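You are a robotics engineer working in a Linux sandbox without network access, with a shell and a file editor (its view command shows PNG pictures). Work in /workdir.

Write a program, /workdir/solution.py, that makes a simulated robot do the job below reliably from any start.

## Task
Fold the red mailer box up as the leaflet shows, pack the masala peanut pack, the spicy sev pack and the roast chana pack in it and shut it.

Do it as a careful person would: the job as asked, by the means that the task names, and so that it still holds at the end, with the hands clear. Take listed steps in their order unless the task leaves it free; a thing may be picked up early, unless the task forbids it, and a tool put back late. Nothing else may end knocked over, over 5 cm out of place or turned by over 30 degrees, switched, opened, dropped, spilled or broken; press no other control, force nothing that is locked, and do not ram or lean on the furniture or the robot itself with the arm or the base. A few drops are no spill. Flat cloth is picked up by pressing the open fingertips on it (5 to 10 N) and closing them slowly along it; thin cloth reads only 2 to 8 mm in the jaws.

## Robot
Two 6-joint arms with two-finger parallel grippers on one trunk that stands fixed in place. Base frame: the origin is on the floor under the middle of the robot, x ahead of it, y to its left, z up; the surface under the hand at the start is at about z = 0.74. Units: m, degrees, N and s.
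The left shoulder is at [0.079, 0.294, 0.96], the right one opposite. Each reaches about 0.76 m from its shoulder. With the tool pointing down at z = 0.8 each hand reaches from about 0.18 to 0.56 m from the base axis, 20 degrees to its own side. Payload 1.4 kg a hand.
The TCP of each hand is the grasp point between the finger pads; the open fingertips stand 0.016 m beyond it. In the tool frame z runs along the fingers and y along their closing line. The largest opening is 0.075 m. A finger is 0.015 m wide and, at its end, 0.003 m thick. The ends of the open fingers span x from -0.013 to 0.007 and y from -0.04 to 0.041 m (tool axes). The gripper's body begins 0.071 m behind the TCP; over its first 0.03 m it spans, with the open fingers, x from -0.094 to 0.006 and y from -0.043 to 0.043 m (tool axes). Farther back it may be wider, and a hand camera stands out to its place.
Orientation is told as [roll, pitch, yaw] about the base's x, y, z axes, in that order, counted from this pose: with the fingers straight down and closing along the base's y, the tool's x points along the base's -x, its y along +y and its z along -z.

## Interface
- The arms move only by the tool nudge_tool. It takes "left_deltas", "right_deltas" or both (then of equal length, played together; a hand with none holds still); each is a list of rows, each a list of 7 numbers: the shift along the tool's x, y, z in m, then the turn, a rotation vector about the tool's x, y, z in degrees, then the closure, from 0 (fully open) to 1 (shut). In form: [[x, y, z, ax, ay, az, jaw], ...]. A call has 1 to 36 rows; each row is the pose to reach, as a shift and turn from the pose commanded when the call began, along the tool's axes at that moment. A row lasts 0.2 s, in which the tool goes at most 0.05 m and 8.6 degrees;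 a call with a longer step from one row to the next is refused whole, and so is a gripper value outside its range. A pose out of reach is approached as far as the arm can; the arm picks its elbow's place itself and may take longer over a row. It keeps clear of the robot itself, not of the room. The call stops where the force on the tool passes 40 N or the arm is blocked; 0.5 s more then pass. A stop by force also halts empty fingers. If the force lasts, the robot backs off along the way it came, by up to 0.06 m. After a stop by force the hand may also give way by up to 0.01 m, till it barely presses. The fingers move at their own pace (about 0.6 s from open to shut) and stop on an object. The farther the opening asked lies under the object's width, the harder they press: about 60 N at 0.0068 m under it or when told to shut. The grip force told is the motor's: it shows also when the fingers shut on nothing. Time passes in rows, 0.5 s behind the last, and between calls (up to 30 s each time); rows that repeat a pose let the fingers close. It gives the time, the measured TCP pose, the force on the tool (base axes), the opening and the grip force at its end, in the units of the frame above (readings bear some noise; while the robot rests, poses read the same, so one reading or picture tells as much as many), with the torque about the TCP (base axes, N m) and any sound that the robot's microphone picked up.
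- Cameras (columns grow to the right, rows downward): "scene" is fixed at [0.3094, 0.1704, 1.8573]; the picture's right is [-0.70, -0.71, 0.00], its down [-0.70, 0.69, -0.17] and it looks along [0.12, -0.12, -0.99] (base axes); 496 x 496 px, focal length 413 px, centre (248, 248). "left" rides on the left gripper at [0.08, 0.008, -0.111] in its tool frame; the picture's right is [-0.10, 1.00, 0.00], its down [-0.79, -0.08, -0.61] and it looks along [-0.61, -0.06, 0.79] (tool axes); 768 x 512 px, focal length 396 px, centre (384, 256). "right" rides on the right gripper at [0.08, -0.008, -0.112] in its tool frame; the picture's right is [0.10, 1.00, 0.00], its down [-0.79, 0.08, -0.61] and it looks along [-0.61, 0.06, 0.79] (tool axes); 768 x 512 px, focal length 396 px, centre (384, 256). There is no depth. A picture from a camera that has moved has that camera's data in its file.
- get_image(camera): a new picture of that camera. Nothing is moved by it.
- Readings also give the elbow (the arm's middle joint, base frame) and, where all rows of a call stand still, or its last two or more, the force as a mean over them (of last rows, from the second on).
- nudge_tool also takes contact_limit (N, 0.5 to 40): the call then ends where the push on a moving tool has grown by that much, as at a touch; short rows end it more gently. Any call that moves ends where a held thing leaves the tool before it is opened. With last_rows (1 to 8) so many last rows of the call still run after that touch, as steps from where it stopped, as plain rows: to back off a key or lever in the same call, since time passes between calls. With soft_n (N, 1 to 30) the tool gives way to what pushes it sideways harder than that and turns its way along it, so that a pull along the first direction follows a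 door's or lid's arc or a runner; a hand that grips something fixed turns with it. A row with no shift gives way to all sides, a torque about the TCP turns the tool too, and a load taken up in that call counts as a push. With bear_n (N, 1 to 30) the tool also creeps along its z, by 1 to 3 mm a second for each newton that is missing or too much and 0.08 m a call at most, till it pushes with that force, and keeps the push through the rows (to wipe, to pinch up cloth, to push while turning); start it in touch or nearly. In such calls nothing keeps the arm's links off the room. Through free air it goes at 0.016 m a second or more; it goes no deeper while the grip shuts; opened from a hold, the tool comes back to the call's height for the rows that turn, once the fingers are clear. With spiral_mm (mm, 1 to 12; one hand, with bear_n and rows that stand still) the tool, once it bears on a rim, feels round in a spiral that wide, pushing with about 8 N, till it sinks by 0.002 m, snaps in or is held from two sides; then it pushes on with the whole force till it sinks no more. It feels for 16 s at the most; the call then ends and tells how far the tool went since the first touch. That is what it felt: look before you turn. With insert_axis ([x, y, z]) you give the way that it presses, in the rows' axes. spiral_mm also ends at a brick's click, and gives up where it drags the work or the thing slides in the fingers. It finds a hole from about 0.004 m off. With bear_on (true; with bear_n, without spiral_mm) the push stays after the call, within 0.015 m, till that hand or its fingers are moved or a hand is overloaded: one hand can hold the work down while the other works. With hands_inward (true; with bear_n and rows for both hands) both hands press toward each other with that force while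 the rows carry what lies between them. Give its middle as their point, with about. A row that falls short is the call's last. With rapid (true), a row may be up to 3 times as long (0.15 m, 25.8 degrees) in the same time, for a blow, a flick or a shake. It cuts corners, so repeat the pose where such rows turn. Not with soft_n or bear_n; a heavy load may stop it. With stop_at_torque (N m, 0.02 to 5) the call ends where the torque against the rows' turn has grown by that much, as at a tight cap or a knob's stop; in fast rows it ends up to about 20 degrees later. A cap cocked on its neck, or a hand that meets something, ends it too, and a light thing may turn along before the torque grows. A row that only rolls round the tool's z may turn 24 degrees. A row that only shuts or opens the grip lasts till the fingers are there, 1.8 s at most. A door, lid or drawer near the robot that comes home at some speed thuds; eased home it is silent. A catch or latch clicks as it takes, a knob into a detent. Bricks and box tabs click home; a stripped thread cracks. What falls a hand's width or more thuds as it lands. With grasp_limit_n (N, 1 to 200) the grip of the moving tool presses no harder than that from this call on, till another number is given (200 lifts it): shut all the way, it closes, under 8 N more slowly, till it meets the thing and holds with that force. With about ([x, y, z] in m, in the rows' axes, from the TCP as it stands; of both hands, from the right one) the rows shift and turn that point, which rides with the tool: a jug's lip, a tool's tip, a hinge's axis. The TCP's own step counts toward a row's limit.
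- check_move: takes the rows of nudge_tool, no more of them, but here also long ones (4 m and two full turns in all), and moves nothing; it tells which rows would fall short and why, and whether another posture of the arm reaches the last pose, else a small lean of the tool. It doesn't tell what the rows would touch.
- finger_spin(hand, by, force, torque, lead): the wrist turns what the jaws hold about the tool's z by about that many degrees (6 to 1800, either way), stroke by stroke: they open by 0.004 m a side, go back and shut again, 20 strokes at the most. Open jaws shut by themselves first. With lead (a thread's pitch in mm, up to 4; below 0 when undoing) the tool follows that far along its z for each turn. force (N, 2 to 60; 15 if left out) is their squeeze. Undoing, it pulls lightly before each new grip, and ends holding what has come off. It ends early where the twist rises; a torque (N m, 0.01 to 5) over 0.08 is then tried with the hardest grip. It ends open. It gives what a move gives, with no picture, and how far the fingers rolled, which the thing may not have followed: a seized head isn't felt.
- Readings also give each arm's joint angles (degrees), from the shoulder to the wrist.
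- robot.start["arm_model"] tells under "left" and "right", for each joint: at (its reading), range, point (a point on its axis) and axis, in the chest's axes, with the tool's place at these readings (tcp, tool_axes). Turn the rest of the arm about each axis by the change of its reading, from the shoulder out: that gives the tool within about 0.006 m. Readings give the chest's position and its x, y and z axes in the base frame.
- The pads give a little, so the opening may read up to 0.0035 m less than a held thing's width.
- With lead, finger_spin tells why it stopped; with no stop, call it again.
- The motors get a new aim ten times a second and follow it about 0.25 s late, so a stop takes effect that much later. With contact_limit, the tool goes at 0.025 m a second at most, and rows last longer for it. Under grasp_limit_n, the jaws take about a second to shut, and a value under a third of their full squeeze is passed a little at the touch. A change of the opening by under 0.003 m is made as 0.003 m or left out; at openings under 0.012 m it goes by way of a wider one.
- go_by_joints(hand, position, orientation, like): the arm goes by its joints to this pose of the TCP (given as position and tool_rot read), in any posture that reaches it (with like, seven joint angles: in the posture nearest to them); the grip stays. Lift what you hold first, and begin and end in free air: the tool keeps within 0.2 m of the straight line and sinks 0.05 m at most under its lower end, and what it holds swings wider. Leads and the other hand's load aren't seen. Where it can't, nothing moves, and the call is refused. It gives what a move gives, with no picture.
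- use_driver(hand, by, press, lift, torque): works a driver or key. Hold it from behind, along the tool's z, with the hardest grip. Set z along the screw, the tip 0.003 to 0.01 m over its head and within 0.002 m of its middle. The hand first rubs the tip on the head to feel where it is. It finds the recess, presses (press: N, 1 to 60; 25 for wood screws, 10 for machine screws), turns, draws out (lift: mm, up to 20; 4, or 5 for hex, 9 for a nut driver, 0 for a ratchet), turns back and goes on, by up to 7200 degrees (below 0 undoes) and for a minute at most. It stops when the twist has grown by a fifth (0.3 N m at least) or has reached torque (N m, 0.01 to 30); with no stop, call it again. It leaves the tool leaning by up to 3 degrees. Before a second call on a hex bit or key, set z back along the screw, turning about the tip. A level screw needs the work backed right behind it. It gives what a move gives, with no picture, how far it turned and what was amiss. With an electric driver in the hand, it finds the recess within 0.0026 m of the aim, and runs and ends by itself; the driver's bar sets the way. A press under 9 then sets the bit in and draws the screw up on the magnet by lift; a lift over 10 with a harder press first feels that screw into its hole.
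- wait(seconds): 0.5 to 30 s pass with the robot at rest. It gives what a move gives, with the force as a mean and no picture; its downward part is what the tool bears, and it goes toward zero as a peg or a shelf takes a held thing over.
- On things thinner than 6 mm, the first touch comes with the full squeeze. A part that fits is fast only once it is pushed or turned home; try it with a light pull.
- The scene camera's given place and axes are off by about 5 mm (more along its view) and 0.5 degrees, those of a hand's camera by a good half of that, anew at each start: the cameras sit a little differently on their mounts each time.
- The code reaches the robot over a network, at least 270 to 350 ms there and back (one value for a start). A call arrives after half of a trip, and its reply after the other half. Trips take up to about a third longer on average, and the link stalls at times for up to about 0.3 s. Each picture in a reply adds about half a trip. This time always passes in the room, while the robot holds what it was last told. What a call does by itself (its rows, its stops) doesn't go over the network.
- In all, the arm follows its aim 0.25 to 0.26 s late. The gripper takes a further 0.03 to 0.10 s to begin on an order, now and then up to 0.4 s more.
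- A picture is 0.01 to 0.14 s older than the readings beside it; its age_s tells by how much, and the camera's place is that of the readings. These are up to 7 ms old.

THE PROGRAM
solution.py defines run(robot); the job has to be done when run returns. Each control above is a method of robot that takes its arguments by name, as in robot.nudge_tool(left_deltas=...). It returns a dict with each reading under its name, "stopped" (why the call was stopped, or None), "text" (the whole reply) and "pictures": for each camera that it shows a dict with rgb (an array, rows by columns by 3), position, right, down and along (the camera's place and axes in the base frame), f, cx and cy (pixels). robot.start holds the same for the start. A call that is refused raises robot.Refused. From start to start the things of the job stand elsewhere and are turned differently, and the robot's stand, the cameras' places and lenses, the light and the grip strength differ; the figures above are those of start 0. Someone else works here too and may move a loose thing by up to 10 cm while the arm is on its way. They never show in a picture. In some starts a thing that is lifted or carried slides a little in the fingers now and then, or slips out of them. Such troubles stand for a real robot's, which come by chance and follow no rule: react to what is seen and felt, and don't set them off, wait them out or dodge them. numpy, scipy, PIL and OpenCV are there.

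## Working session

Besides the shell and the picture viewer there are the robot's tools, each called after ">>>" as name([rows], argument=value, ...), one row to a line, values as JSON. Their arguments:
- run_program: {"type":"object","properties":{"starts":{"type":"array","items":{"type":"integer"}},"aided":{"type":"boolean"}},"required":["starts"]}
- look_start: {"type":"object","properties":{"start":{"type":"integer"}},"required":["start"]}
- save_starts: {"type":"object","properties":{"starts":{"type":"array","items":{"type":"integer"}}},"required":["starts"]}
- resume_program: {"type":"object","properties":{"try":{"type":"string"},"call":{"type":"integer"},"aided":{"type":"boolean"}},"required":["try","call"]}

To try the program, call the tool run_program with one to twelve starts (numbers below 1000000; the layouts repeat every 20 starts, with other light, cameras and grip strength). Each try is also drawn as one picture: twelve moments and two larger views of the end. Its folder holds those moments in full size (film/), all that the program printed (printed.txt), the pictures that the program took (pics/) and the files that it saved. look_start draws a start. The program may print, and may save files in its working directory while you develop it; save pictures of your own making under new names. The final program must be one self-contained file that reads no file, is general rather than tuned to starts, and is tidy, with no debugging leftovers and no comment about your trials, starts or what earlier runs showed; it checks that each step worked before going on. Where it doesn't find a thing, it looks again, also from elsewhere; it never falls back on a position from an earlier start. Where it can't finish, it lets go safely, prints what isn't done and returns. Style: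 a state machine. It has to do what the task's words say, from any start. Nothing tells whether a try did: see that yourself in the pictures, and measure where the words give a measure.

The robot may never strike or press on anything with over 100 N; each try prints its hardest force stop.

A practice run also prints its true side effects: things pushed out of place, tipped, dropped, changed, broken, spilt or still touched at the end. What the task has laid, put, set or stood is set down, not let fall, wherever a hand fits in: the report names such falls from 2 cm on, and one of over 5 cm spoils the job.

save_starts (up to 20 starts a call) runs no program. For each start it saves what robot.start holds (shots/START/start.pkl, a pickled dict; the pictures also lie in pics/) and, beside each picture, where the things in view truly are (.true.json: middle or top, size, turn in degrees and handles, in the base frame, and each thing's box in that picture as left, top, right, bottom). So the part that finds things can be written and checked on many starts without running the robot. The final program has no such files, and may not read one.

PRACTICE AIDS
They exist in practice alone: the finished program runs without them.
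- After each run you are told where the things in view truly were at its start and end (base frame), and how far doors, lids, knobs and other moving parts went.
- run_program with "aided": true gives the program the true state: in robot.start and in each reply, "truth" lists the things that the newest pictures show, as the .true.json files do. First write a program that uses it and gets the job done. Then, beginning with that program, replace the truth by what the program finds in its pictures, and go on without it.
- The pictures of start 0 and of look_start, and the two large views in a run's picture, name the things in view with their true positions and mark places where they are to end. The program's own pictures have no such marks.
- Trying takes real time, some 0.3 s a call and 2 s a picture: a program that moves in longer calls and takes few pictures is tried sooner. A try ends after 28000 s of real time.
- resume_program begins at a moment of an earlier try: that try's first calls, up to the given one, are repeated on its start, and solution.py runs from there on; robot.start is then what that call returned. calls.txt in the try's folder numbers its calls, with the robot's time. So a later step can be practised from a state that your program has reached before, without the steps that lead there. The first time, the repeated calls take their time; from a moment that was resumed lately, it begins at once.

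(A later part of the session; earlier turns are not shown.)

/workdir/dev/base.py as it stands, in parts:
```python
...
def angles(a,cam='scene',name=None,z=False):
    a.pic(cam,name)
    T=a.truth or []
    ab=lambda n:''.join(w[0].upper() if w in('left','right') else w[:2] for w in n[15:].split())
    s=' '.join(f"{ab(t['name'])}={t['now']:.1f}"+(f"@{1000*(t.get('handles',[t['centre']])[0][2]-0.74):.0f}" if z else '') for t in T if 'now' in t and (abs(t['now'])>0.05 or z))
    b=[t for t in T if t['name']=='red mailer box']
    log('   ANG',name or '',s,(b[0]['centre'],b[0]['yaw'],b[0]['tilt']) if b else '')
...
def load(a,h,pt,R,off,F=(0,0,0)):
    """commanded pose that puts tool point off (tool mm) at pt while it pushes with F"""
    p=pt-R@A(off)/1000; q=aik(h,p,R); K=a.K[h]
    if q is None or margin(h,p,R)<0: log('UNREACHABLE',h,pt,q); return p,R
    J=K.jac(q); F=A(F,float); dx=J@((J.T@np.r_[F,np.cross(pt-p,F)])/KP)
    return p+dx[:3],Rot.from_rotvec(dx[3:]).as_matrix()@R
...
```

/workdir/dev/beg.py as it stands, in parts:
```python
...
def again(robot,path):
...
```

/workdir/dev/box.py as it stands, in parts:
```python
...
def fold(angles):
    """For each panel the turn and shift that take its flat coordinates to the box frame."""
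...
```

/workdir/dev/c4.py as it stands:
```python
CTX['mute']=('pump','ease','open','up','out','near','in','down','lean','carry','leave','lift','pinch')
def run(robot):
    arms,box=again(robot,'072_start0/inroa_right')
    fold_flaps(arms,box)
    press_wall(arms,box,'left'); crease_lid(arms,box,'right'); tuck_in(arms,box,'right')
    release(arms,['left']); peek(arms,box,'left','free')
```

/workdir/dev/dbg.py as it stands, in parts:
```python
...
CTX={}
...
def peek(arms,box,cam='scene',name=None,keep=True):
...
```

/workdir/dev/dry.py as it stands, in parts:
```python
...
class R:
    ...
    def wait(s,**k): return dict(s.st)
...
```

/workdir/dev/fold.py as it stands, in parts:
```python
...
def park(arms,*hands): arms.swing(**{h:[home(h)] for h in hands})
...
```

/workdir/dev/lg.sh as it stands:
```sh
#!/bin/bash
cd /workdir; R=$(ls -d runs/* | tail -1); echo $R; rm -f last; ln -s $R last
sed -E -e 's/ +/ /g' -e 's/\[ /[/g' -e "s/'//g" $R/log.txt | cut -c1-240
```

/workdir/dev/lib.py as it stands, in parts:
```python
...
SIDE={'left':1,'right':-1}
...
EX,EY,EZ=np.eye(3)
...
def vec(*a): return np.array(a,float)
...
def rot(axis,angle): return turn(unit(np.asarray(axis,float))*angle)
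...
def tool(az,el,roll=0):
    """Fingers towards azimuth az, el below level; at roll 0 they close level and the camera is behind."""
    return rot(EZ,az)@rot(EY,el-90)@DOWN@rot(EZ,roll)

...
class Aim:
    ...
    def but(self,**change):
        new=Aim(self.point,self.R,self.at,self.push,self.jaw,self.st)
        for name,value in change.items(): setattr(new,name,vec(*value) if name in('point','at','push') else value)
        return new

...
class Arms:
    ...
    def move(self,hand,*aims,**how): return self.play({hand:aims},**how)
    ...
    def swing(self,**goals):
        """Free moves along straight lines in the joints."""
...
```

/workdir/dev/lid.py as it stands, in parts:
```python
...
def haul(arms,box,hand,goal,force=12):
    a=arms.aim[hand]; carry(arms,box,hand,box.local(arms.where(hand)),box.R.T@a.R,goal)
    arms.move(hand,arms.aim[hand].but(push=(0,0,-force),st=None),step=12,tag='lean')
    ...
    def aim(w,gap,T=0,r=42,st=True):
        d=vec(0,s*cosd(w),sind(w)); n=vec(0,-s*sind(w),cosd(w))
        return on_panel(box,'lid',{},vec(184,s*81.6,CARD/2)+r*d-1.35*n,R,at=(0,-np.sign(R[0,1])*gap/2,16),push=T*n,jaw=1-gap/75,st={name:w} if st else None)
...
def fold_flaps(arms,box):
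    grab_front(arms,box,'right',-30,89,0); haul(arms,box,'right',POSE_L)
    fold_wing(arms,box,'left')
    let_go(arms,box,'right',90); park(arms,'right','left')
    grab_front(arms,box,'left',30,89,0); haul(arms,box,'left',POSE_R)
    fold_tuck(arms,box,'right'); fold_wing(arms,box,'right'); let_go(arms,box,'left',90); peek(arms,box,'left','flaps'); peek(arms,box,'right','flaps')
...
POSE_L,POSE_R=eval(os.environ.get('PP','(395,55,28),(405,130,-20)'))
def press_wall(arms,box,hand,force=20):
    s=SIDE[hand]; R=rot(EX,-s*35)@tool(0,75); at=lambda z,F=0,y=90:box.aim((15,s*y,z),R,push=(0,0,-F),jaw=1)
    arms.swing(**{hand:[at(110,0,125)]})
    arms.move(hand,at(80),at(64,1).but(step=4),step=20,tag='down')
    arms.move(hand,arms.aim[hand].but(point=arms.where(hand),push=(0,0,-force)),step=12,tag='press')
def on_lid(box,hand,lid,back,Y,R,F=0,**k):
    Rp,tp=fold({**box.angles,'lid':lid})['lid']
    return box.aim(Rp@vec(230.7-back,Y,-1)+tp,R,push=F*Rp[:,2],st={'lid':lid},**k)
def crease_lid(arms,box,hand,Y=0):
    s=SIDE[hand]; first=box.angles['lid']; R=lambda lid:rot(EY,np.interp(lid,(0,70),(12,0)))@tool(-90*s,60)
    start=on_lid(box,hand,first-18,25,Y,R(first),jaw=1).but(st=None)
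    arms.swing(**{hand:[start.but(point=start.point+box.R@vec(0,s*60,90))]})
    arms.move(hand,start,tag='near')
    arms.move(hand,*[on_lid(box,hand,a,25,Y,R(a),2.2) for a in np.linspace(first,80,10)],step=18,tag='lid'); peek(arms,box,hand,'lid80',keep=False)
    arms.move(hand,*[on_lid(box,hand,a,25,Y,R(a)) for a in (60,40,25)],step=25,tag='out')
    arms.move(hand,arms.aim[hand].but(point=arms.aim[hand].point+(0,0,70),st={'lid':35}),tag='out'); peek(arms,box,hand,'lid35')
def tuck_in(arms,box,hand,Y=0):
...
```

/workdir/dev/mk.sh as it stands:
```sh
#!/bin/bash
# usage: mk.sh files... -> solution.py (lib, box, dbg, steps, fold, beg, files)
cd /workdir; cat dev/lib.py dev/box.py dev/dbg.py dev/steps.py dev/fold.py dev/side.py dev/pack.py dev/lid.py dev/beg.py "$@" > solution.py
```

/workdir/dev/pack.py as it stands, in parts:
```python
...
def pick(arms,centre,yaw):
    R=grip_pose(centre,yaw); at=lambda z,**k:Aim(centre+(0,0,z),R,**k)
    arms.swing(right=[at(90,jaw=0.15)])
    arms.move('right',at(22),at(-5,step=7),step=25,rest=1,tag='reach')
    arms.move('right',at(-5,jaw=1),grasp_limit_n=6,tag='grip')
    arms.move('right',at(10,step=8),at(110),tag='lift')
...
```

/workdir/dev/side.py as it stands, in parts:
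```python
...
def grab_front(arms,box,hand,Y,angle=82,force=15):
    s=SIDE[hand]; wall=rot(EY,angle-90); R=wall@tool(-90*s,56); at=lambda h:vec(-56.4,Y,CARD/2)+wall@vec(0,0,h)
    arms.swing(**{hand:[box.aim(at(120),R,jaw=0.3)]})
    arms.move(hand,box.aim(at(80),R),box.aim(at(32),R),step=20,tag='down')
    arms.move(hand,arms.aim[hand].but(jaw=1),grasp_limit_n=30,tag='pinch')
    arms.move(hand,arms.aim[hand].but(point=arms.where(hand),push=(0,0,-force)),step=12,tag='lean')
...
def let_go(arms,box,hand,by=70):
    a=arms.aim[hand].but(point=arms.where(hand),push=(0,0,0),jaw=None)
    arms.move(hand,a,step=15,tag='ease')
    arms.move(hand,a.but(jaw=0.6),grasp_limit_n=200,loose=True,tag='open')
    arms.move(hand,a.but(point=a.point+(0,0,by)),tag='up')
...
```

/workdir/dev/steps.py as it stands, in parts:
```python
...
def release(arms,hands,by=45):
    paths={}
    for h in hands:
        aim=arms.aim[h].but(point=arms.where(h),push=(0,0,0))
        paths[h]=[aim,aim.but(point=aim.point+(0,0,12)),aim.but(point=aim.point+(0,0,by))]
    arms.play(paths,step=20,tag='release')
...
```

```bash
cd /workdir; dev/mk.sh dev/c4.py; python3 dev/dry.py 0 2>&1 | tail -30; tail -30 runs/072_start0/log.txt | cut -c1-260
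```

```text
0 pinch l.f42-front:0 r.f19-tuck:0
0 tuck l.f42-front:0 r.f19-tuck:0 r.body-wingR:8 MARGIN(5, 'r', array([ 32.1,  42.1, 131.3, -83.4,  52.1, -74.8]))
0 tuck l.f42-front:0 r.f19-tuck:0
0 open l.f42-front:0
0 out l.f42-front:0
0 swing l.f42-front:0
0 in l.f42-front:0
0 pinch l.f42-front:0 r.f31-wingR:0
0 wing l.f42-front:0 r.f31-wingR:0
0 wing l.f42-front:0 r.f31-wingR:0
0 open l.f42-front:0
0 out l.f42-front:0
0 near l.f42-front:0
0 wing l.f42-front:0 r.f46-lid:0 r.f42-tuck:0 r.f46-wingR:0
0 out l.f42-front:0 r.f42-tuck:0
0 ease l.f42-front:0
Traceback (most recent call last):
  File "/workdir/dev/dry.py", line 62, in <module>
    S.run(R())
    ~~~~~^^^^^
  File "/workdir/solution.py", line 597, in run
    press_wall(arms,box,'left'); crease_lid(arms,box,'right'); tuck_in(arms,box,'right')
                                 ~~~~~~~~~~^^^^^^^^^^^^^^^^^^
  File "/workdir/solution.py", line 558, in crease_lid
    arms.swing(**{hand:[start.but(point=start.point+box.R@vec(0,s*60,90))]})
    ~~~~~~~~~~^^^^^^^^^^^^^^^^^^^^^^^^^^^^^^^^^^^^^^^^^^^^^^^^^^^^^^^^^^^^^^
  File "/workdir/solution.py", line 152, in swing
    if q is None: raise Trouble(f'the {hand} hand cannot reach {aim.point.round()}')
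                  ^^^^^^^^^^^^^^^^^^^^^^^^^^^^^^^^^^^^^^^^^^^^^^^^^^^^^^^^^^^^^^^^^^
solution.Trouble: the right hand cannot reach [499.  32. 951.]
t412 reach r at[ -82.3 -272.8   15.2] e[ 1.1 -1.1  3.2] F[ 0.1  0.4 -1.3] w63.5 g0
t415 grip r at[ -83.4 -271.1   13.8] e[0.  0.6 1.8] F[ 0.2  0.  -0.7] w41.7 g8
t423 lower r at[  1.4 -44.5  14.7] e[-2.6  0.8  2. ] F[ 0.9 -0.3 -2.7] w41.6 g8
t424 drop r at[  1.3 -44.1  13.8] e[-2.7  1.3  1.1] F[ 0.7 -0.3 -2.4] w49.6 g0
  SEE inspi #229 {'lid': -29.4, 'topR': 79.9, 'front': 89.3, 'back': 89.1, 'topL': 85.4, 'innerR': 99.4, 'outerR': 89.6, 'wingR': 0.6, 'innerL': 94.0, 'outerL': 89.6, 'fearL': 89.5} ([0.377, 0.075, 0.741], 27.0, 0)
t433 reach r at[  -8.2 -287.2   16. ] e[ 0.7 -1.1  4. ] F[ 0.2  0.3 -1.3] w63.6 g0
t435 grip r at[  -9.8 -286.    11.4] e[-0.9  0.2 -0.6] F[-0.2  0.   0.4] w42.3 g3
t444 lower r at[ 4.   1.  23.5] e[ 0.   1.  16.8] F[ 3.3  0.8 -8.7] w42.1 g7
t445 drop r at[ 6.7  2.2 23.5] e[ 2.7  2.2 16.8] F[ 2.9  0.6 -8.1] w50.0 g0
  SEE inroa #239 {'lid': -29.4, 'topL': 85.4, 'topR': 79.9, 'front': 89.3, 'back': 89.2, 'innerL': 94.0, 'innerR': 99.4, 'outerL': 89.6, 'outerR': 89.6, 'fearL': 89.5, 'wingL': -1.4} ([0.376, 0.076, 0.741], 27.0, 0)
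t468 wing l at[ 55.8  82.6 143.3] e[ 3.5 -1.   1.7] F[-0.4 -1.6  0.4] w70.3 g0
  SEE wingL90 #249 {'front': 90.8, 'wingL': 7.4, 'innerR': 99.3, 'topR': 79.9, 'outerR': 89.7, 'lid': -10.8, 'back': 91.2, 'topL': 85.4, 'fearL': 89.5, 'tuck': -1.0, 'innerL': 93.9} ([0.39, 0.056, 0.745], 31.0, 4)
t470 wing l at[ 88.3  42.9 125.2] e[10.7  1.4 -1.7] F[ 0.1 -0.9  0.1] w15.9 g0
  SEE wingL165 #251 {'front': 89.4, 'wingL': 1.5, 'lid': -21.4, 'innerR': 99.3, 'topR': 79.9, 'outerR': 89.7, 'tuck': -1.0, 'back': 91.1, 'topL': 85.4, 'fearL': 89.5, 'innerL': 93.9} ([0.39, 0.056, 0.744], 31.0, 2)
t472 wing l at[ 86.9  41.5 124.9] e[3.2 1.6 1.6] F[-0.6 -1.3 -0.6] w6.0 g0
  SEE wingLmax #253 {'front': 89.3, 'lid': -20.6, 'wingL': 1.5, 'innerR': 99.3, 'topR': 79.9, 'outerR': 89.7, 'tuck': -1.0, 'back': 91.1, 'topL': 85.4, 'fearL': 89.5, 'innerL': 93.9} ([0.39, 0.056, 0.744], 31.0, 2)
  SEE wingL #255 {'front': 89.2, 'wingL': 1.1, 'innerR': 99.3, 'topR': 79.9, 'outerR': 89.7, 'back': 91.1, 'fearL': 89.5, 'innerL': 93.9, 'topL': 85.4, 'outerL': 89.6, 'lid': -20.4} ([0.39, 0.056, 0.744], 31.0, 2)
t509 tuck r at[ 54.5 -56.1 167.3] e[-9.4  0.9 -4.3] F[2.3 2.5 0.3] w2.2 g30
  SEE tuckmax #270 {'front': 91.1, 'fearL': 89.5, 'wingR': 0.6, 'innerL': 93.9, 'outerL': 89.6, 'topL': 85.4, 'tuck': 101.1, 'lid': -13.3, 'topR': 80.0, 'back': 89.9, 'innerR': 99.3} ([0.401, 0.135, 0.741], -18.0, 0)
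t512 tuck r at[ 68.4 -56.9 188.4] e[-5.7  0.1 -2.4] F[ 0.7  0.3 -0.2] w2.2 g31
  SEE tuck #274 {'front': 91.1, 'fearL': 89.5, 'innerL': 93.9, 'outerL': 89.6, 'topL': 85.4, 'wingR': 0.6, 'back': 90.0, 'innerR': 99.3, 'topR': 80.0, 'outerR': 89.7, 'lid': -19.7} ([0.401, 0.135, 0.741], -18.0, 0)
t522 wing r at[ 42.6 -81.3 147.6] e[4.7 2.3 8.1] F[-0.6  1.7 -0.7] w69.7 g0
  SEE wingR90 #278 {'front': 91.2, 'wingR': 5.6, 'innerL': 93.9, 'outerL': 89.6, 'topL': 85.4, 'lid': 13.8, 'topR': 80.0, 'back': 91.2, 'tuck': 51.9, 'innerR': 99.3, 'outerR': 89.7} ([0.4, 0.135, 0.741], -18.0, 0)
t524 wing r at[ 76.9 -43.1 131.3] e[11.6 -1.5  1.7] F[ 0.2  0.4 -0.6] w15.8 g0
  SEE wingR165 #280 {'front': 91.2, 'wingR': 1.6, 'lid': 2.8, 'innerL': 93.9, 'outerL': 89.6, 'topL': 85.4, 'tuck': 51.8, 'topR': 80.0, 'back': 91.1, 'innerR': 99.3, 'outerR': 89.7} ([0.4, 0.135, 0.741], -18.0, 0)
t526 wing r at[ 75.5 -40.8 130. ] e[ 3.5 -0.9  2.8] F[-0.5  0.4  0.1] w5.6 g0
  SEE wingRmax #282 {'front': 91.2, 'wingR': 1.9, 'lid': 3.6, 'innerL': 93.9, 'outerL': 89.6, 'topL': 85.4, 'tuck': 51.8, 'topR': 80.0, 'back': 91.1, 'innerR': 99.3, 'outerR': 89.7} ([0.4, 0.135, 0.741], -18.0, 0)
  SEE wingR #284 {'front': 91.2, 'wingR': 0.8, 'innerL': 93.9, 'outerL': 89.6, 'topL': 85.4, 'back': 91.0, 'topR': 80.0, 'lid': 2.7, 'innerR': 99.3, 'outerR': 89.7, 'wingL': 1.1} ([0.399, 0.135, 0.741], -19.0, 0)
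  SEE flaps #288 {'wingR': 0.8, 'topL': 85.4, 'front': 91.0, 'tuck': 49.8, 'lid': 2.7, 'innerL': 93.9, 'outerL': 89.6, 'wingL': 1.1, 'topR': 80.0, 'bearR': 89.5, 'outerR': 89.7} ([0.4, 0.135, 0.741], -19.0, 0)
  SEE flaps #289 {'wingR': 0.8, 'topL': 85.4, 'front': 91.0, 'tuck': 49.8, 'lid': 2.7, 'innerL': 93.9, 'wingL': 1.1, 'topR': 80.0, 'bearR': 89.5, 'outerR': 89.7, 'innerR': 99.3} ([0.4, 0.135, 0.741], -19.0, 0)
```

```bash
cd /workdir; cat > dev/c4.py <<'E'
CTX['mute']=('pump','ease','open','up','out','near','in','down','lean','carry','leave','lift','pinch')
def run(robot):
    arms,box=again(robot,'072_start0/inroa_right')
    fold_flaps(arms,box)
E
dev/mk.sh dev/c4.py; python3 dev/dry.py 0 2>&1 | grep -v "front:0$" | tail -30
```

```text
0 wing r.f42-front:0 l.f46-lid:0 l.f50-tuck:0 l.f46-wingL:0
0 pinch l.f42-front:0 r.f19-tuck:0
0 tuck l.f42-front:0 r.f19-tuck:0 r.body-wingR:8 MARGIN(5, 'r', array([ 32.1,  42.1, 131.3, -83.4,  52.1, -74.8]))
0 tuck l.f42-front:0 r.f19-tuck:0
0 pinch l.f42-front:0 r.f31-wingR:0
0 wing l.f42-front:0 r.f31-wingR:0
0 wing l.f42-front:0 r.f31-wingR:0
0 wing l.f42-front:0 r.f46-lid:0 r.f42-tuck:0 r.f46-wingR:0
0 out l.f42-front:0 r.f42-tuck:0
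```

>>> resume_program(try="072_start0", call=239, aided=true)

```text
start 0: the program ran to its end; ended at 558 s after 58 calls; force stops 0; side effects: none; picture: runs/073_start0/film.png
truly, at the start (base frame, m): red mailer box middle [0.424, 0.196, 0.741], turned -102.0 degrees; masala peanut pack middle [0.352, -0.226, 0.757], turned -77.0 degrees; red mailer box inside top [0.427, 0.195, 0.743], turned -102.0 degrees; spicy sev pack middle [0.426, -0.205, 0.757], turned -74.0 degrees; roast chana pack middle [0.499, -0.184, 0.757], turned -71.0 degrees; red mailer box front wall middle [0.337, 0.214, 0.741], turned to 0.0 degrees (shut 90.0, open 0.0); red mailer box right front ear middle [0.314, 0.101, 0.741], turned to -0.0 degrees (shut 90.0, open 0.0); red mailer box right outer wall middle [0.398, 0.072, 0.741], turned to -0.0 degrees (shut 90.0, open 0.0); red mailer box left front ear middle [0.361, 0.326, 0.741], turned to -0.0 degrees (shut 90.0, open 0.0); red mailer box right wall top middle [0.391, 0.037, 0.741], turned to 0.0 degrees (shut 90.0, open 0.0); red mailer box back wall middle [0.511, 0.178, 0.741], turned to -0.0 degrees (shut 90.0, open 0.0); red mailer box left outer wall middle [0.449, 0.319, 0.741], turned to -0.0 degrees (shut 90.0, open 0.0); red mailer box right back ear middle [0.486, 0.065, 0.741], turned to 0.0 degrees (shut 90.0, open 0.0); red mailer box right inner wall middle [0.384, 0.003, 0.741], turned to 0.0 degrees (shut 90.0, open 0.0); red mailer box left wall top middle [0.456, 0.354, 0.741], turned to 0.0 degrees (shut 90.0, open 0.0); red mailer box left back ear middle [0.533, 0.291, 0.741], turned to 0.0 degrees (shut 90.0, open 0.0)
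truly, at the end (base frame, m): red mailer box middle [0.413, 0.137, 0.741], turned -107.0 degrees; masala peanut pack middle [0.427, 0.182, 0.752], turned 168.0 degrees; red mailer box inside top [0.417, 0.136, 0.743], turned -107.0 degrees; spicy sev pack middle [0.43, -0.202, 0.757], turned -69.0 degrees; roast chana pack middle [0.412, 0.136, 0.752], turned 167.0 degrees; red mailer box left wall top middle [0.44, 0.223, 0.807], turned to 85.4 degrees (shut 90.0, open 0.0); red mailer box right lid wing middle [0.441, 0.039, 0.867], turned to 81.8 degrees (shut 90.0, open 0.0); red mailer box front wall middle [0.359, 0.154, 0.774], turned to 90.2 degrees (shut 90.0, open 0.0); red mailer box left inner wall middle [0.439, 0.219, 0.775], turned to 93.9 degrees (shut 90.0, open 0.0); red mailer box left lid wing middle [0.49, 0.199, 0.867], turned to 89.6 degrees (shut 90.0, open 0.0); red mailer box right wall top middle [0.387, 0.051, 0.807], turned to 80.0 degrees (shut 90.0, open 0.0); red mailer box right back ear middle [0.416, 0.042, 0.772], turned to 89.5 degrees (shut 90.0, open 0.0); red mailer box lid middle [0.487, 0.114, 0.857], turned to -22.9 degrees (shut 90.0, open 0.0); red mailer box right outer wall middle [0.386, 0.048, 0.774], turned to 89.7 degrees (shut 90.0, open 0.0); red mailer box right inner wall middle [0.388, 0.054, 0.776], turned to 99.3 degrees (shut 90.0, open 0.0); red mailer box back wall middle [0.467, 0.12, 0.774], turned to 90.5 degrees (shut 90.0, open 0.0)
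truly, parts that move: red mailer box front wall turns from 90 (shut) to 0 (open) degrees: 0 at the start, 0 to 91.2 on the way, 90.2 at the end; red mailer box right front ear turns from 90 (shut) to 0 (open) degrees: -0 at the start, -0 to 89.8 on the way, 89.5 at the end; red mailer box right outer wall turns from 90 (shut) to 0 (open) degrees: -0 at the start, -0 to 90.3 on the way, 89.7 at the end; red mailer box left front ear turns from 90 (shut) to 0 (open) degrees: -0 at the start, -0 to 89.5 on the way, 89.5 at the end; red mailer box right wall top turns from 90 (shut) to 0 (open) degrees: 0 at the start, 0 to 80 on the way, 80 at the end; red mailer box back wall turns from 90 (shut) to 0 (open) degrees: -0 at the start, -0 to 90.6 on the way, 90.5 at the end; red mailer box left outer wall turns from 90 (shut) to 0 (open) degrees: -0 at the start, -0 to 89.9 on the way, 89.6 at the end; red mailer box right back ear turns from 90 (shut) to 0 (open) degrees: 0 at the start, 0 to 89.8 on the way, 89.5 at the end
```

```bash
cd /workdir; dev/lg.sh | cut -c1-230; ls last/; sed -n 208,245p runs/073_start0/calls.txt | cut -c1-200
```

```text
runs/073_start0
t474 wing l at[71.7 88.9 136.2] e[7.2 9.7 1.7] F[-2.5 -1.3 1. ] w2.3 g32
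 SEE wingL90 #250 {wingL: 96.4, front: 87.4, innerR: 99.4, topR: 79.9, outerR: 89.6, lid: -30.1, topL: 85.4, tuck: -1.0, back: 89.2, innerL: 93.9, outerL: 89.6} ([0.387, 0.062, 0.742], 29.0, 0)
t476 wing l at[77.6 100.5 135.4] e[7.5 0.9 4.1] F[-1.2 -0.2 0.3] w2.3 g31
 SEE wingL50 #254 {front: 88.0, wingL: 49.1, innerR: 99.4, topR: 79.9, outerR: 89.6, bearR: 89.5, topL: 85.4, back: 89.2, fearL: 89.5, outerL: 89.6, innerL: 93.9} ([0.387, 0.062, 0.742], 29.0, 1)
t485 wing l at[80.1 43.1 124.8] e[0.2 2.3 -0.7] F[0. -2.3 -0.6] w12.3 g1
 SEE wingLmax #257 {wingL: 167.2, front: 87.3, lid: -34.2, innerR: 99.4, topR: 79.9, outerR: 89.6, tuck: -1.0, topL: 85.4, back: 89.4, innerL: 93.9, outerL: 89.6} ([0.387, 0.062, 0.742], 29.0, 0)
 SEE wingL #259 {front: 88.0, innerR: 99.4, topR: 79.9, outerR: 89.6, wingL: 89.8, bearR: 89.5, back: 89.4, topL: 85.4, fearL: 89.5, innerL: 93.9, outerL: 89.6} ([0.387, 0.062, 0.742], 29.0, 1)
t521 tuck r at[76.8 -57.4 169.1] e[-8.4 -0.4 1. ] F[3. 5.1 -0.4] w2.2 g30
 SEE tuckmax #274 {front: 91.0, fearL: 89.5, wingR: 0.6, innerL: 93.9, outerL: 89.6, topL: 85.4, tuck: 95.4, lid: -16.9, back: 89.7, topR: 79.9, wingL: 89.7} ([0.409, 0.13, 0.742], -17.0, 0)
t524 tuck r at[94.9 -58.3 184.6] e[-3.9 -1.3 -0.6] F[0.7 1.4 -0.5] w2.4 g32
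 SEE tuck #278 {front: 91.0, innerL: 93.9, outerL: 89.6, topL: 85.4, wingR: 0.6, back: 89.8, innerR: 99.3, wingL: 89.7, topR: 79.9, outerR: 89.7, lid: -22.1} ([0.409, 0.13, 0.741], -17.0, 0)
t538 wing r at[57.5 -81.2 138.1] e[3. -2. 3.2] F[-0.7 -0.1 0.1] w2.4 g32
 SEE wingR90 #283 {wingR: 94.6, front: 91.1, outerL: 89.6, topL: 85.4, topR: 79.9, lid: -21.7, tuck: 49.0, bearR: 89.5, innerR: 99.3, outerR: 89.7, back: 90.2} ([0.409, 0.13, 0.742], -17.0, 0)
t540 wing r at[61.4 -99.8 132. ] e[1. -0.2 -0.4] F[-0.5 -0.1 0.4] w2.4 g31
 SEE wingR50 #287 {front: 91.0, innerL: 93.9, outerL: 89.6, topL: 85.4, wingR: 48.2, bearL: 89.5, topR: 79.9, back: 90.1, outerR: 89.7, innerR: 99.3, bearR: 89.5} ([0.41, 0.13, 0.741], -17.0, 0)
t550 wing r at[80.1 -50.5 129.8] e[9.7 -9.7 1.6] F[-1. 5.6 -1.7] w12.4 g3
 SEE wingRmax #290 {wingR: 153.0, front: 90.8, innerL: 93.9, outerL: 89.6, topL: 85.4, lid: -20.8, topR: 80.0, tuck: 48.7, bearR: 89.5, back: 90.6, innerR: 99.3} ([0.417, 0.14, 0.742], -13.0, 0)
 SEE wingR #292 {front: 91.0, innerL: 93.9, outerL: 89.6, topL: 85.4, wingR: 81.9, back: 90.5, topR: 80.0, innerR: 99.3, bearR: 89.5, wingL: 89.7, outerR: 89.7} ([0.416, 0.139, 0.741], -14.0, 0)
 SEE flaps #296 {topL: 85.4, wingR: 81.8, front: 90.2, innerL: 93.9, wingL: 89.6, topR: 80.0, bearR: 89.5, lid: -22.9, outerR: 89.7, innerR: 99.3, back: 90.5} ([0.413, 0.137, 0.741], -17.0, 0)
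 SEE flaps #297 {topL: 85.4, wingR: 81.8, front: 90.2, innerL: 93.9, wingL: 89.6, topR: 80.0, bearR: 89.5, lid: -22.9, outerR: 89.7, innerR: 99.3, back: 90.5} ([0.413, 0.137, 0.741], -17.0, 0)
calls.txt
film
film.png
flaps_left.pkl
flaps_right.pkl
log.txt
pics
printed.txt
solution.py
tuck_right.pkl
tuckmax_scene.pkl
wingL50_left.pkl
wingL90_left.pkl
wingL_left.pkl
wingLmax_left.pkl
wingR50_right.pkl
wingR90_right.pkl
wingR_right.pkl
wingRmax_right.pkl
208 381.7 s get_image
209 384.1 s nudge_tool
210 384.4 s get_image
211 387.6 s nudge_tool
212 390.1 s nudge_tool
213 393.2 s nudge_tool
214 395.0 s nudge_tool
215 398.4 s nudge_tool
216 401.1 s nudge_tool
217 402.8 s nudge_tool
218 405.1 s nudge_tool
219 405.4 s get_image
220 405.9 s get_image
221 409.5 s nudge_tool
222 411.9 s nudge_tool
223 414.9 s nudge_tool
224 418.5 s nudge_tool
225 421.7 s nudge_tool
226 424.3 s nudge_tool
227 425.8 s nudge_tool
228 427.8 s nudge_tool
229 428.1 s get_image
230 428.6 s get_image
231 432.2 s nudge_tool
232 434.6 s nudge_tool
233 437.0 s nudge_tool
234 438.9 s nudge_tool
235 442.3 s nudge_tool
236 445.1 s nudge_tool
237 446.3 s nudge_tool
238 448.5 s nudge_tool
239 448.9 s get_image
240 452.6 s nudge_tool
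241 454.4 s nudge_tool
242 458.0 s nudge_tool
243 459.0 s nudge_tool
244 461.0 s nudge_tool
245 462.7 s nudge_tool
```

View /workdir/runs/073_start0/film.png

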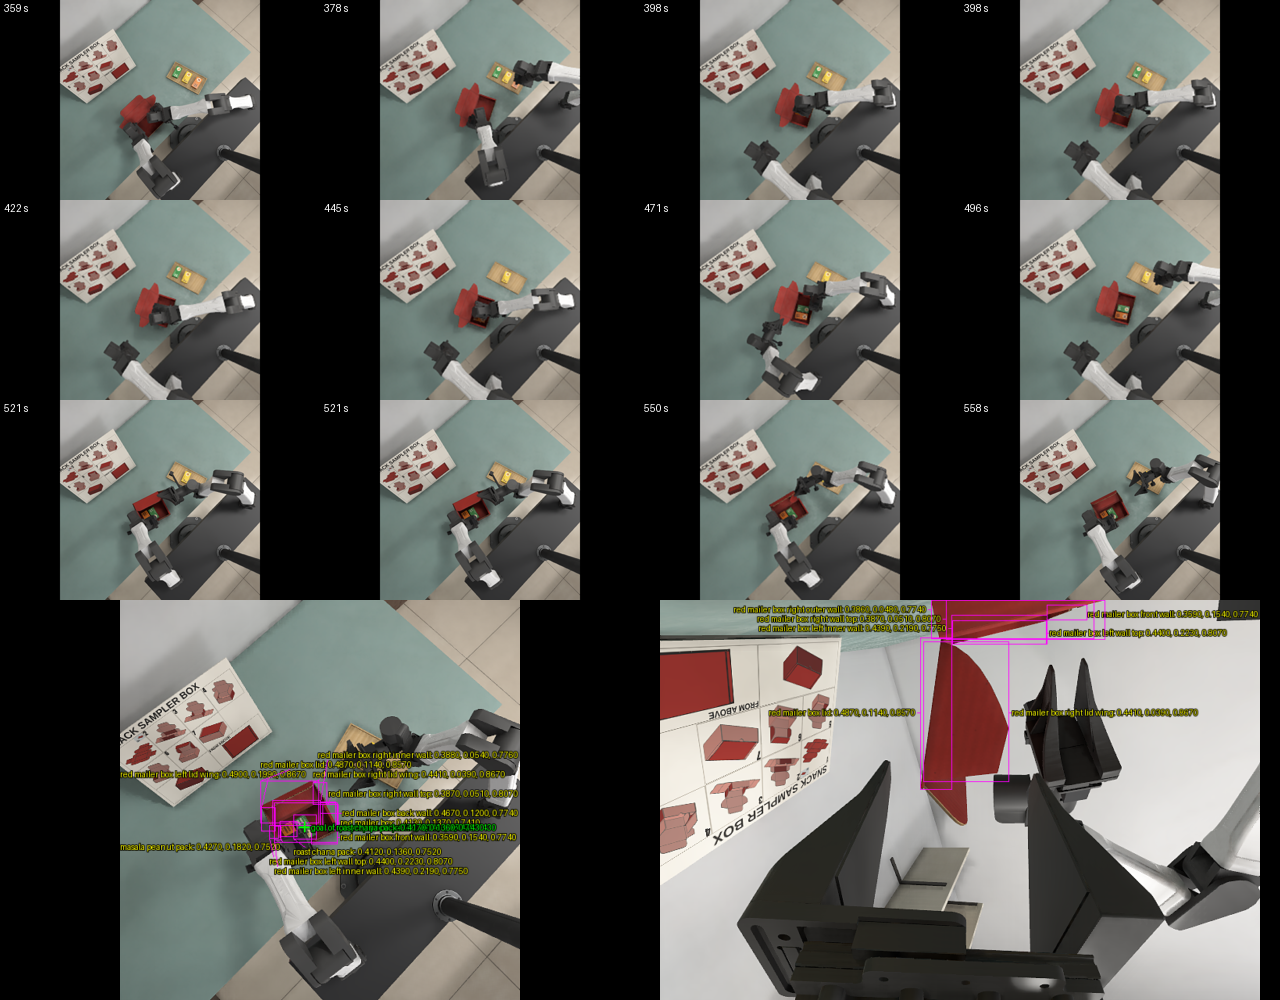

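```bash
cd /workdir; ls runs/072_start0/film; python3 - <<'E'
import pickle,cv2,numpy as np
ims=[]
for n in ('072_start0/inmas_right','072_start0/inspi_right','072_start0/inroa_right','073_start0/flaps_left'):
    d=pickle.load(open(f'runs/{n}.pkl','rb')); ims.append(cv2.resize(d['pic']['rgb'][::-1,::-1,::-1],None,fx=0.7,fy=0.7))
    print(n,[(t['name'],t['centre']) for t in d['truth'] if 'pack' in t['name']])
cv2.imwrite('/tmp/m.png',np.vstack([np.hstack(ims[:2]),np.hstack(ims[2:])]))
E
```

```text
00_359s.png
01_378s.png
02_384s.png
03_405s.png
04_406s.png
05_427s.png
06_427s.png
07_451s.png
08_475s.png
09_500s.png
10_509s.png
11_534s.png
072_start0/inmas_right [('masala peanut pack', [0.356, 0.114, 0.752]), ('spicy sev pack', [0.426, -0.205, 0.757]), ('roast chana pack', [0.499, -0.184, 0.757])]
072_start0/inspi_right [('masala peanut pack', [0.356, 0.114, 0.752]), ('spicy sev pack', [0.395, 0.038, 0.752]), ('roast chana pack', [0.499, -0.184, 0.757])]
072_start0/inroa_right [('masala peanut pack', [0.356, 0.12, 0.752]), ('spicy sev pack', [0.394, 0.04, 0.752]), ('roast chana pack', [0.377, 0.083, 0.752])]
073_start0/flaps_left [('masala peanut pack', [0.427, 0.182, 0.752]), ('spicy sev pack', [0.43, -0.202, 0.757]), ('roast chana pack', [0.412, 0.136, 0.752])]
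```

View /tmp/m.png

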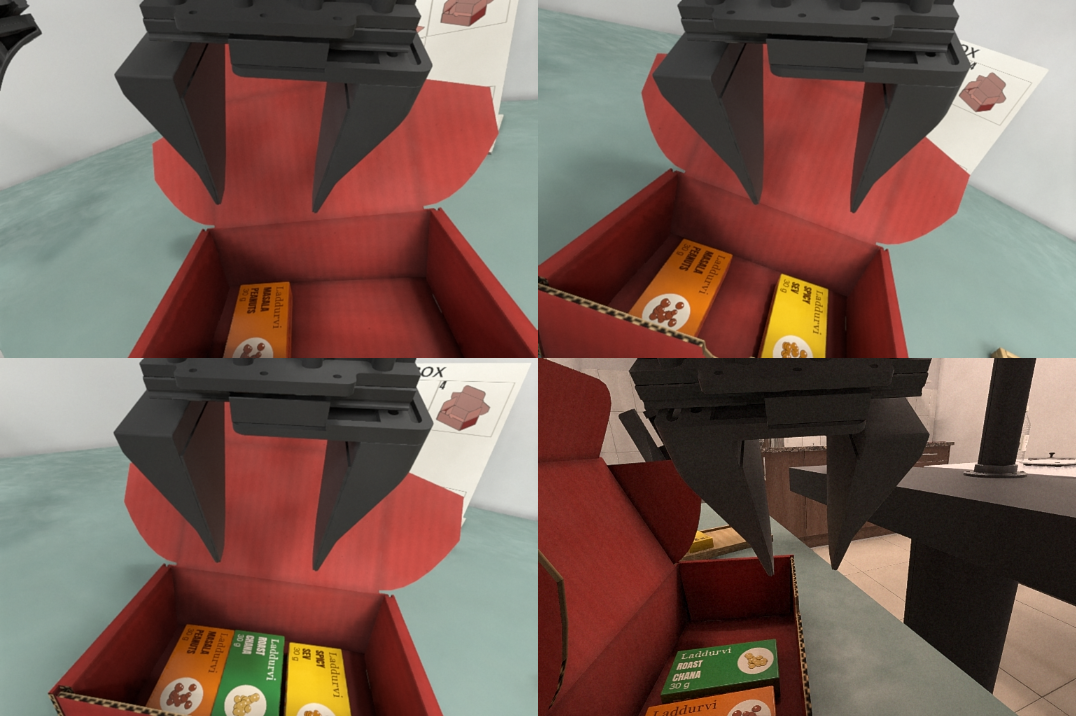

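```bash
cd /workdir
python3 - <<'E'
import re
s=open('dev/lid.py').read()
s=s[:s.index('def crease_lid')]+'''def tuck_in(arms,box,hand,Y=10):
    s=SIDE[hand]; Y*=s; lid,tuck=box.angles['lid'],box.angles['tuck']
    pose=lambda lid:rot(EY,np.interp(lid,(0,45),(8,-10)))@tool(-90*s,np.interp(lid,(0,50),(45,60))); rear=np.sign(pose(0)[0,1])
    def front(lid,tuck,F=0,gap=60,off=0):
        state={'lid':lid,'tuck':tuck}; Rp,tp=fold({**box.angles,**state})['tuck']
        return box.aim(Rp@vec(230.7+40,Y,-1-off)+tp,pose(lid),(0,-rear*gap/2,16),F*Rp[:,2],1-gap/75,None if off else state)
    first=front(lid,tuck,off=22)
    arms.swing(**{hand:[first.but(point=first.point+box.R@vec(0,s*110,45)),first.but(point=first.point+(0,0,35))]})
    arms.move(hand,first,step=20,tag='near')
    arms.move(hand,*[front(a,b,F) for a,b,F in ((lid,tuck,0.5),(0,tuck+4,1),(15,60,1.5),(28,70,2.2))],step=12,tag='fold'); peek(arms,box,hand,'half',keep=False)
    arms.move(hand,*[front(a,b,F) for a,b,F in ((36,82,3),(42,95,3.6),(47,106,4),(52,113,4))],step=10,tag='fold'); peek(arms,box,hand,'entry',keep=False)
    arms.move(hand,front(58,113,4),front(66,108,4),step=8,tag='enter'); peek(arms,box,hand,'entered',keep=False)
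    back=lambda lid,F,gap=75:on_lid(box,hand,lid,45,Y,pose(lid),F,at=(0,rear*gap/2,16),jaw=1-gap/75)
    arms.move(hand,back(72,3.5,68),back(80,4),back(88,6),step=8,loose=True,tag='shut'); peek(arms,box,hand,'shut',keep=False)
    arms.move(hand,back(90,12),rest=2,step=8,loose=True,tag='shut'); peek(arms,box,hand,'home',keep=False)
    arms.move(hand,back(88,0),back(70,0).but(st=None),step=8,tag='out')
    arms.move(hand,arms.aim[hand].but(point=arms.aim[hand].point+(0,0,60)),tag='out'); peek(arms,box,hand,'end')
'''
open('dev/lid.py','w').write(s)
E
cat > dev/c5.py <<'E'
CTX['mute']=('pump','ease','open','up','out','near','in','lean','carry','leave','lift','pinch')
def run(robot):
    arms,box=again(robot,'073_start0/flaps_right')
    park(arms,'left','right')
    grab_front(arms,box,'right',-30,89,0); haul(arms,box,'right',POSE_L); let_go(arms,box,'right',70); peek(arms,box,'scene','poseL')
    press_wall(arms,box,'right'); peek(arms,box,'scene','pressed'); tuck_in(arms,box,'left')
    release(arms,['right']); peek(arms,box,'left','free'); arms.robot.wait(seconds=10); peek(arms,box,'right','free')
E
dev/mk.sh dev/c5.py; python3 dev/dry.py 0 fold,enter,shut 2>&1 | grep -v "front:0$" | tail -30
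```

```text
0 swing r.f50-wingR:6
0 near l.f42-tuck:1
0 fold l.f27-tuck:0 r.f19-wingR:3 r.body-wingR:6
```

View /tmp/m.png

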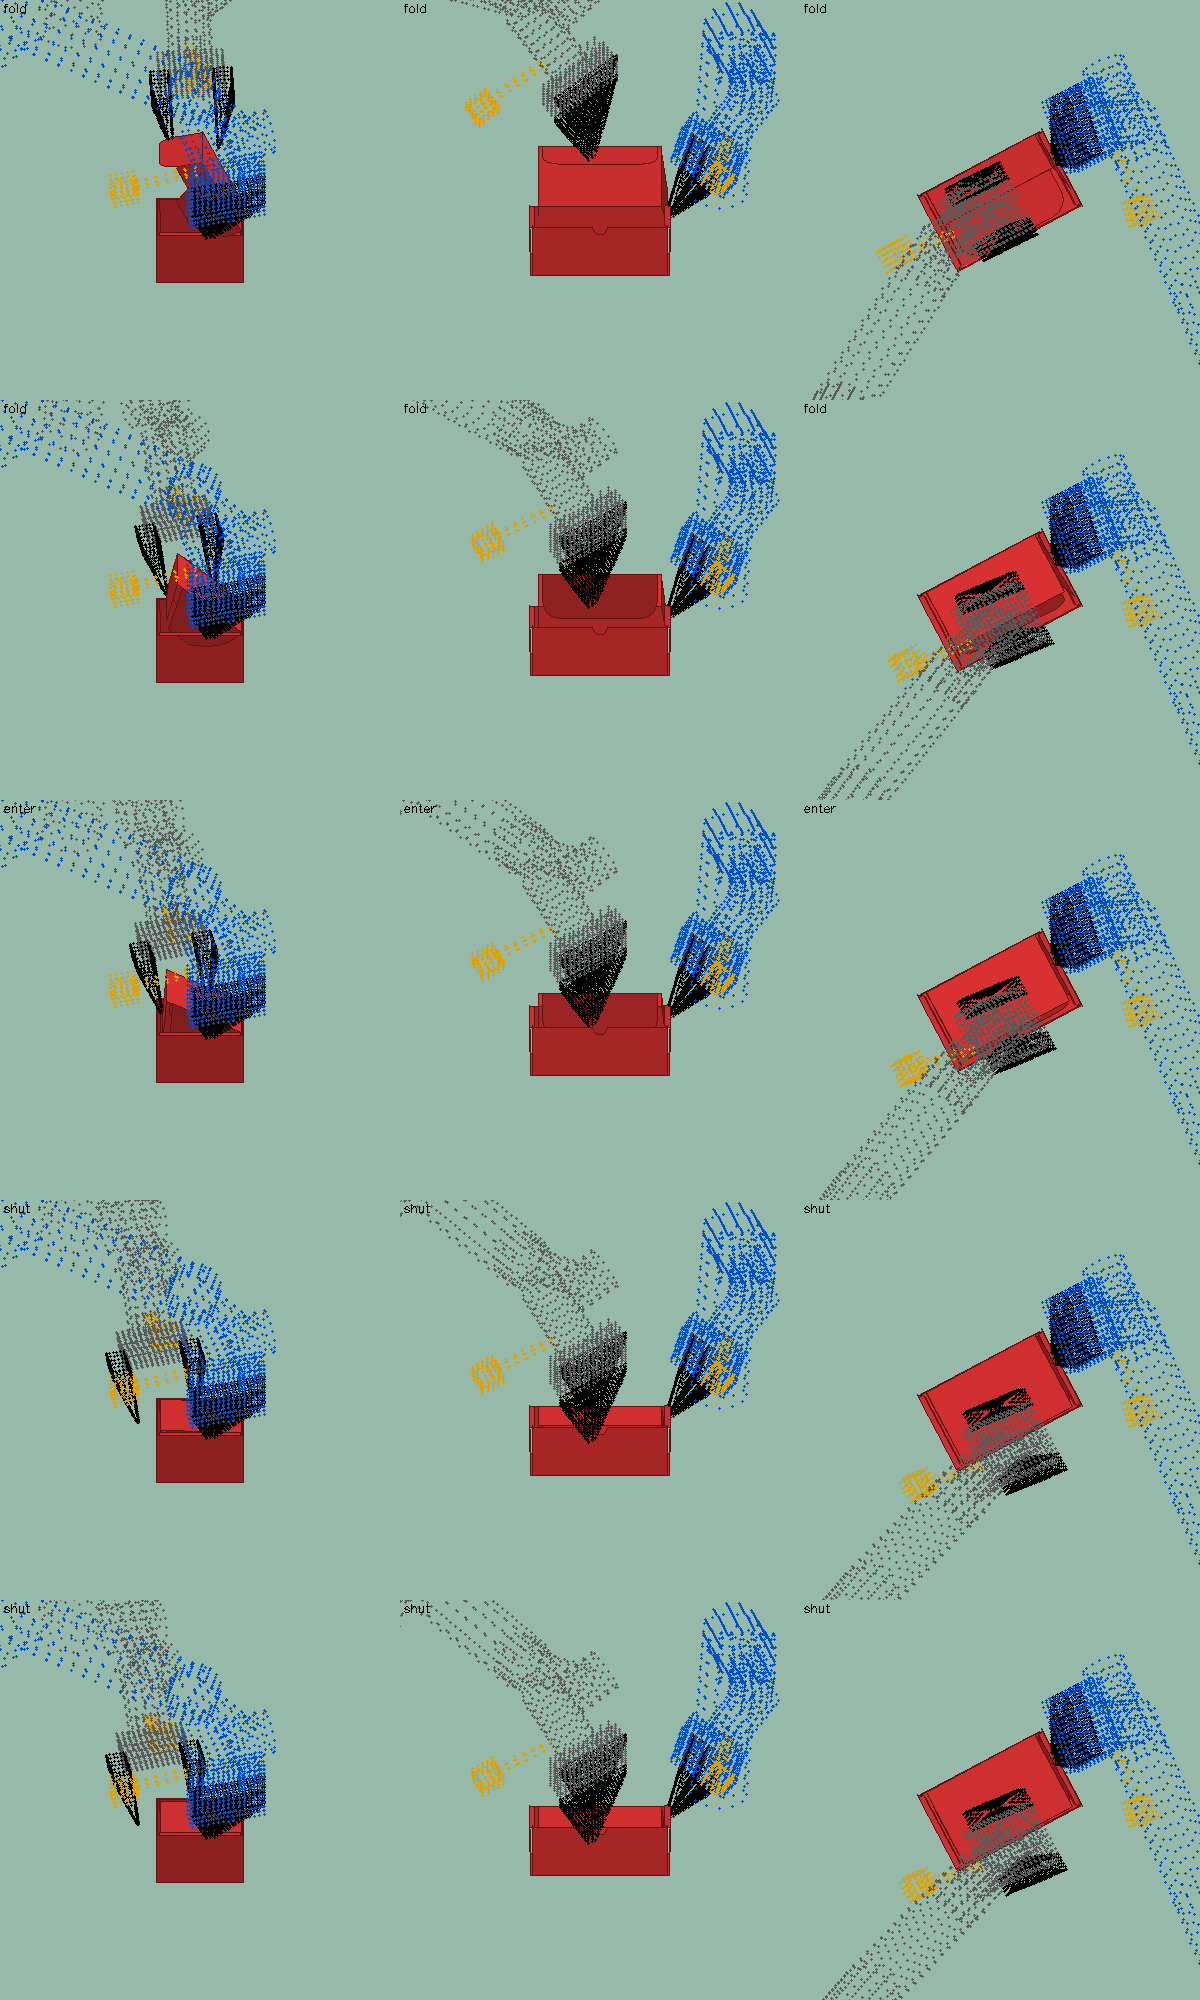

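>>> resume_program(try="073_start0", call=297, aided=true)

```text
start 0: the program ran to its end; ended at 629 s after 34 calls; force stops 0; side effects: gift lid is still touched; gift sev was dropped, not set down; spicy sev pack was let fall 7 cm into its place; picture: runs/074_start0/film.png
truly, at the start (base frame, m): red mailer box middle [0.424, 0.196, 0.741], turned -102.0 degrees; masala peanut pack middle [0.352, -0.226, 0.757], turned -77.0 degrees; red mailer box inside top [0.427, 0.195, 0.743], turned -102.0 degrees; spicy sev pack middle [0.426, -0.205, 0.757], turned -74.0 degrees; roast chana pack middle [0.499, -0.184, 0.757], turned -71.0 degrees; red mailer box front wall middle [0.337, 0.214, 0.741], turned to 0.0 degrees (shut 90.0, open 0.0); red mailer box right front ear middle [0.314, 0.101, 0.741], turned to -0.0 degrees (shut 90.0, open 0.0); red mailer box right outer wall middle [0.398, 0.072, 0.741], turned to -0.0 degrees (shut 90.0, open 0.0); red mailer box left front ear middle [0.361, 0.326, 0.741], turned to -0.0 degrees (shut 90.0, open 0.0); red mailer box right wall top middle [0.391, 0.037, 0.741], turned to 0.0 degrees (shut 90.0, open 0.0); red mailer box back wall middle [0.511, 0.178, 0.741], turned to -0.0 degrees (shut 90.0, open 0.0); red mailer box left outer wall middle [0.449, 0.319, 0.741], turned to -0.0 degrees (shut 90.0, open 0.0); red mailer box right back ear middle [0.486, 0.065, 0.741], turned to 0.0 degrees (shut 90.0, open 0.0); red mailer box right inner wall middle [0.384, 0.003, 0.741], turned to 0.0 degrees (shut 90.0, open 0.0); red mailer box left wall top middle [0.456, 0.354, 0.741], turned to 0.0 degrees (shut 90.0, open 0.0); red mailer box left back ear middle [0.533, 0.291, 0.741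], turned to 0.0 degrees (shut 90.0, open 0.0)
truly, at the end (base frame, m): red mailer box middle [0.363, 0.041, 0.742], turned -49.0 degrees; masala peanut pack middle [0.331, 0.079, 0.752], turned -132.0 degrees; spicy sev pack middle [0.43, -0.202, 0.757], turned -69.0 degrees; roast chana pack middle [0.363, 0.041, 0.752], turned -135.0 degrees; red mailer box right lid wing middle [0.434, -0.011, 0.856], turned to 82.0 degrees (shut 90.0, open 0.0); red mailer box tuck flap middle [0.367, 0.043, 0.922], turned to 62.3 degrees (shut 90.0, open 0.0); red mailer box right wall top middle [0.422, -0.028, 0.806], turned to 94.1 degrees (shut 90.0, open 0.0); red mailer box lid middle [0.396, 0.069, 0.86], turned to 10.7 degrees (shut 90.0, open 0.0); red mailer box left lid wing middle [0.325, 0.116, 0.856], turned to 89.4 degrees (shut 90.0, open 0.0); red mailer box right outer wall middle [0.424, -0.03, 0.774], turned to 89.6 degrees (shut 90.0, open 0.0); red mailer box right inner wall middle [0.419, -0.025, 0.774], turned to 85.2 degrees (shut 90.0, open 0.0); red mailer box right front ear middle [0.398, -0.049, 0.773], turned to 89.5 degrees (shut 90.0, open 0.0); red mailer box left wall top middle [0.304, 0.109, 0.807], turned to 85.5 degrees (shut 90.0, open 0.0); red mailer box back wall middle [0.406, 0.077, 0.774], turned to 91.2 degrees (shut 90.0, open 0.0); red mailer box left inner wall middle [0.307, 0.106, 0.775], turned to 93.9 degrees (shut 90.0, open 0.0); red mailer box front wall middle [0.32, 0.003, 0.774], turned to 89.5 degrees (shut 90.0, open 0.0)
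truly, parts that move: red mailer box front wall turns from 90 (shut) to 0 (open) degrees: 0 at the start, 0 to 91.2 on the way, 89.5 at the end; red mailer box right front ear turns from 90 (shut) to 0 (open) degrees: -0 at the start, -0 to 89.5 on the way, 89.5 at the end; red mailer box right outer wall turns from 90 (shut) to 0 (open) degrees: -0 at the start, -0 to 90.4 on the way, 89.6 at the end; red mailer box left front ear turns from 90 (shut) to 0 (open) degrees: -0 at the start, -0 to 89.5 on the way, 89.5 at the end; red mailer box right wall top turns from 90 (shut) to 0 (open) degrees: 0 at the start, 0 to 95.1 on the way, 94.1 at the end; red mailer box back wall turns from 90 (shut) to 0 (open) degrees: -0 at the start, -0 to 91.2 on the way, 91.2 at the end; red mailer box left outer wall turns from 90 (shut) to 0 (open) degrees: -0 at the start, -0 to 89.6 on the way, 89.6 at the end; red mailer box right back ear turns from 90 (shut) to 0 (open) degrees: 0 at the start, 0 to 90 on the way, 89.5 at the end
```

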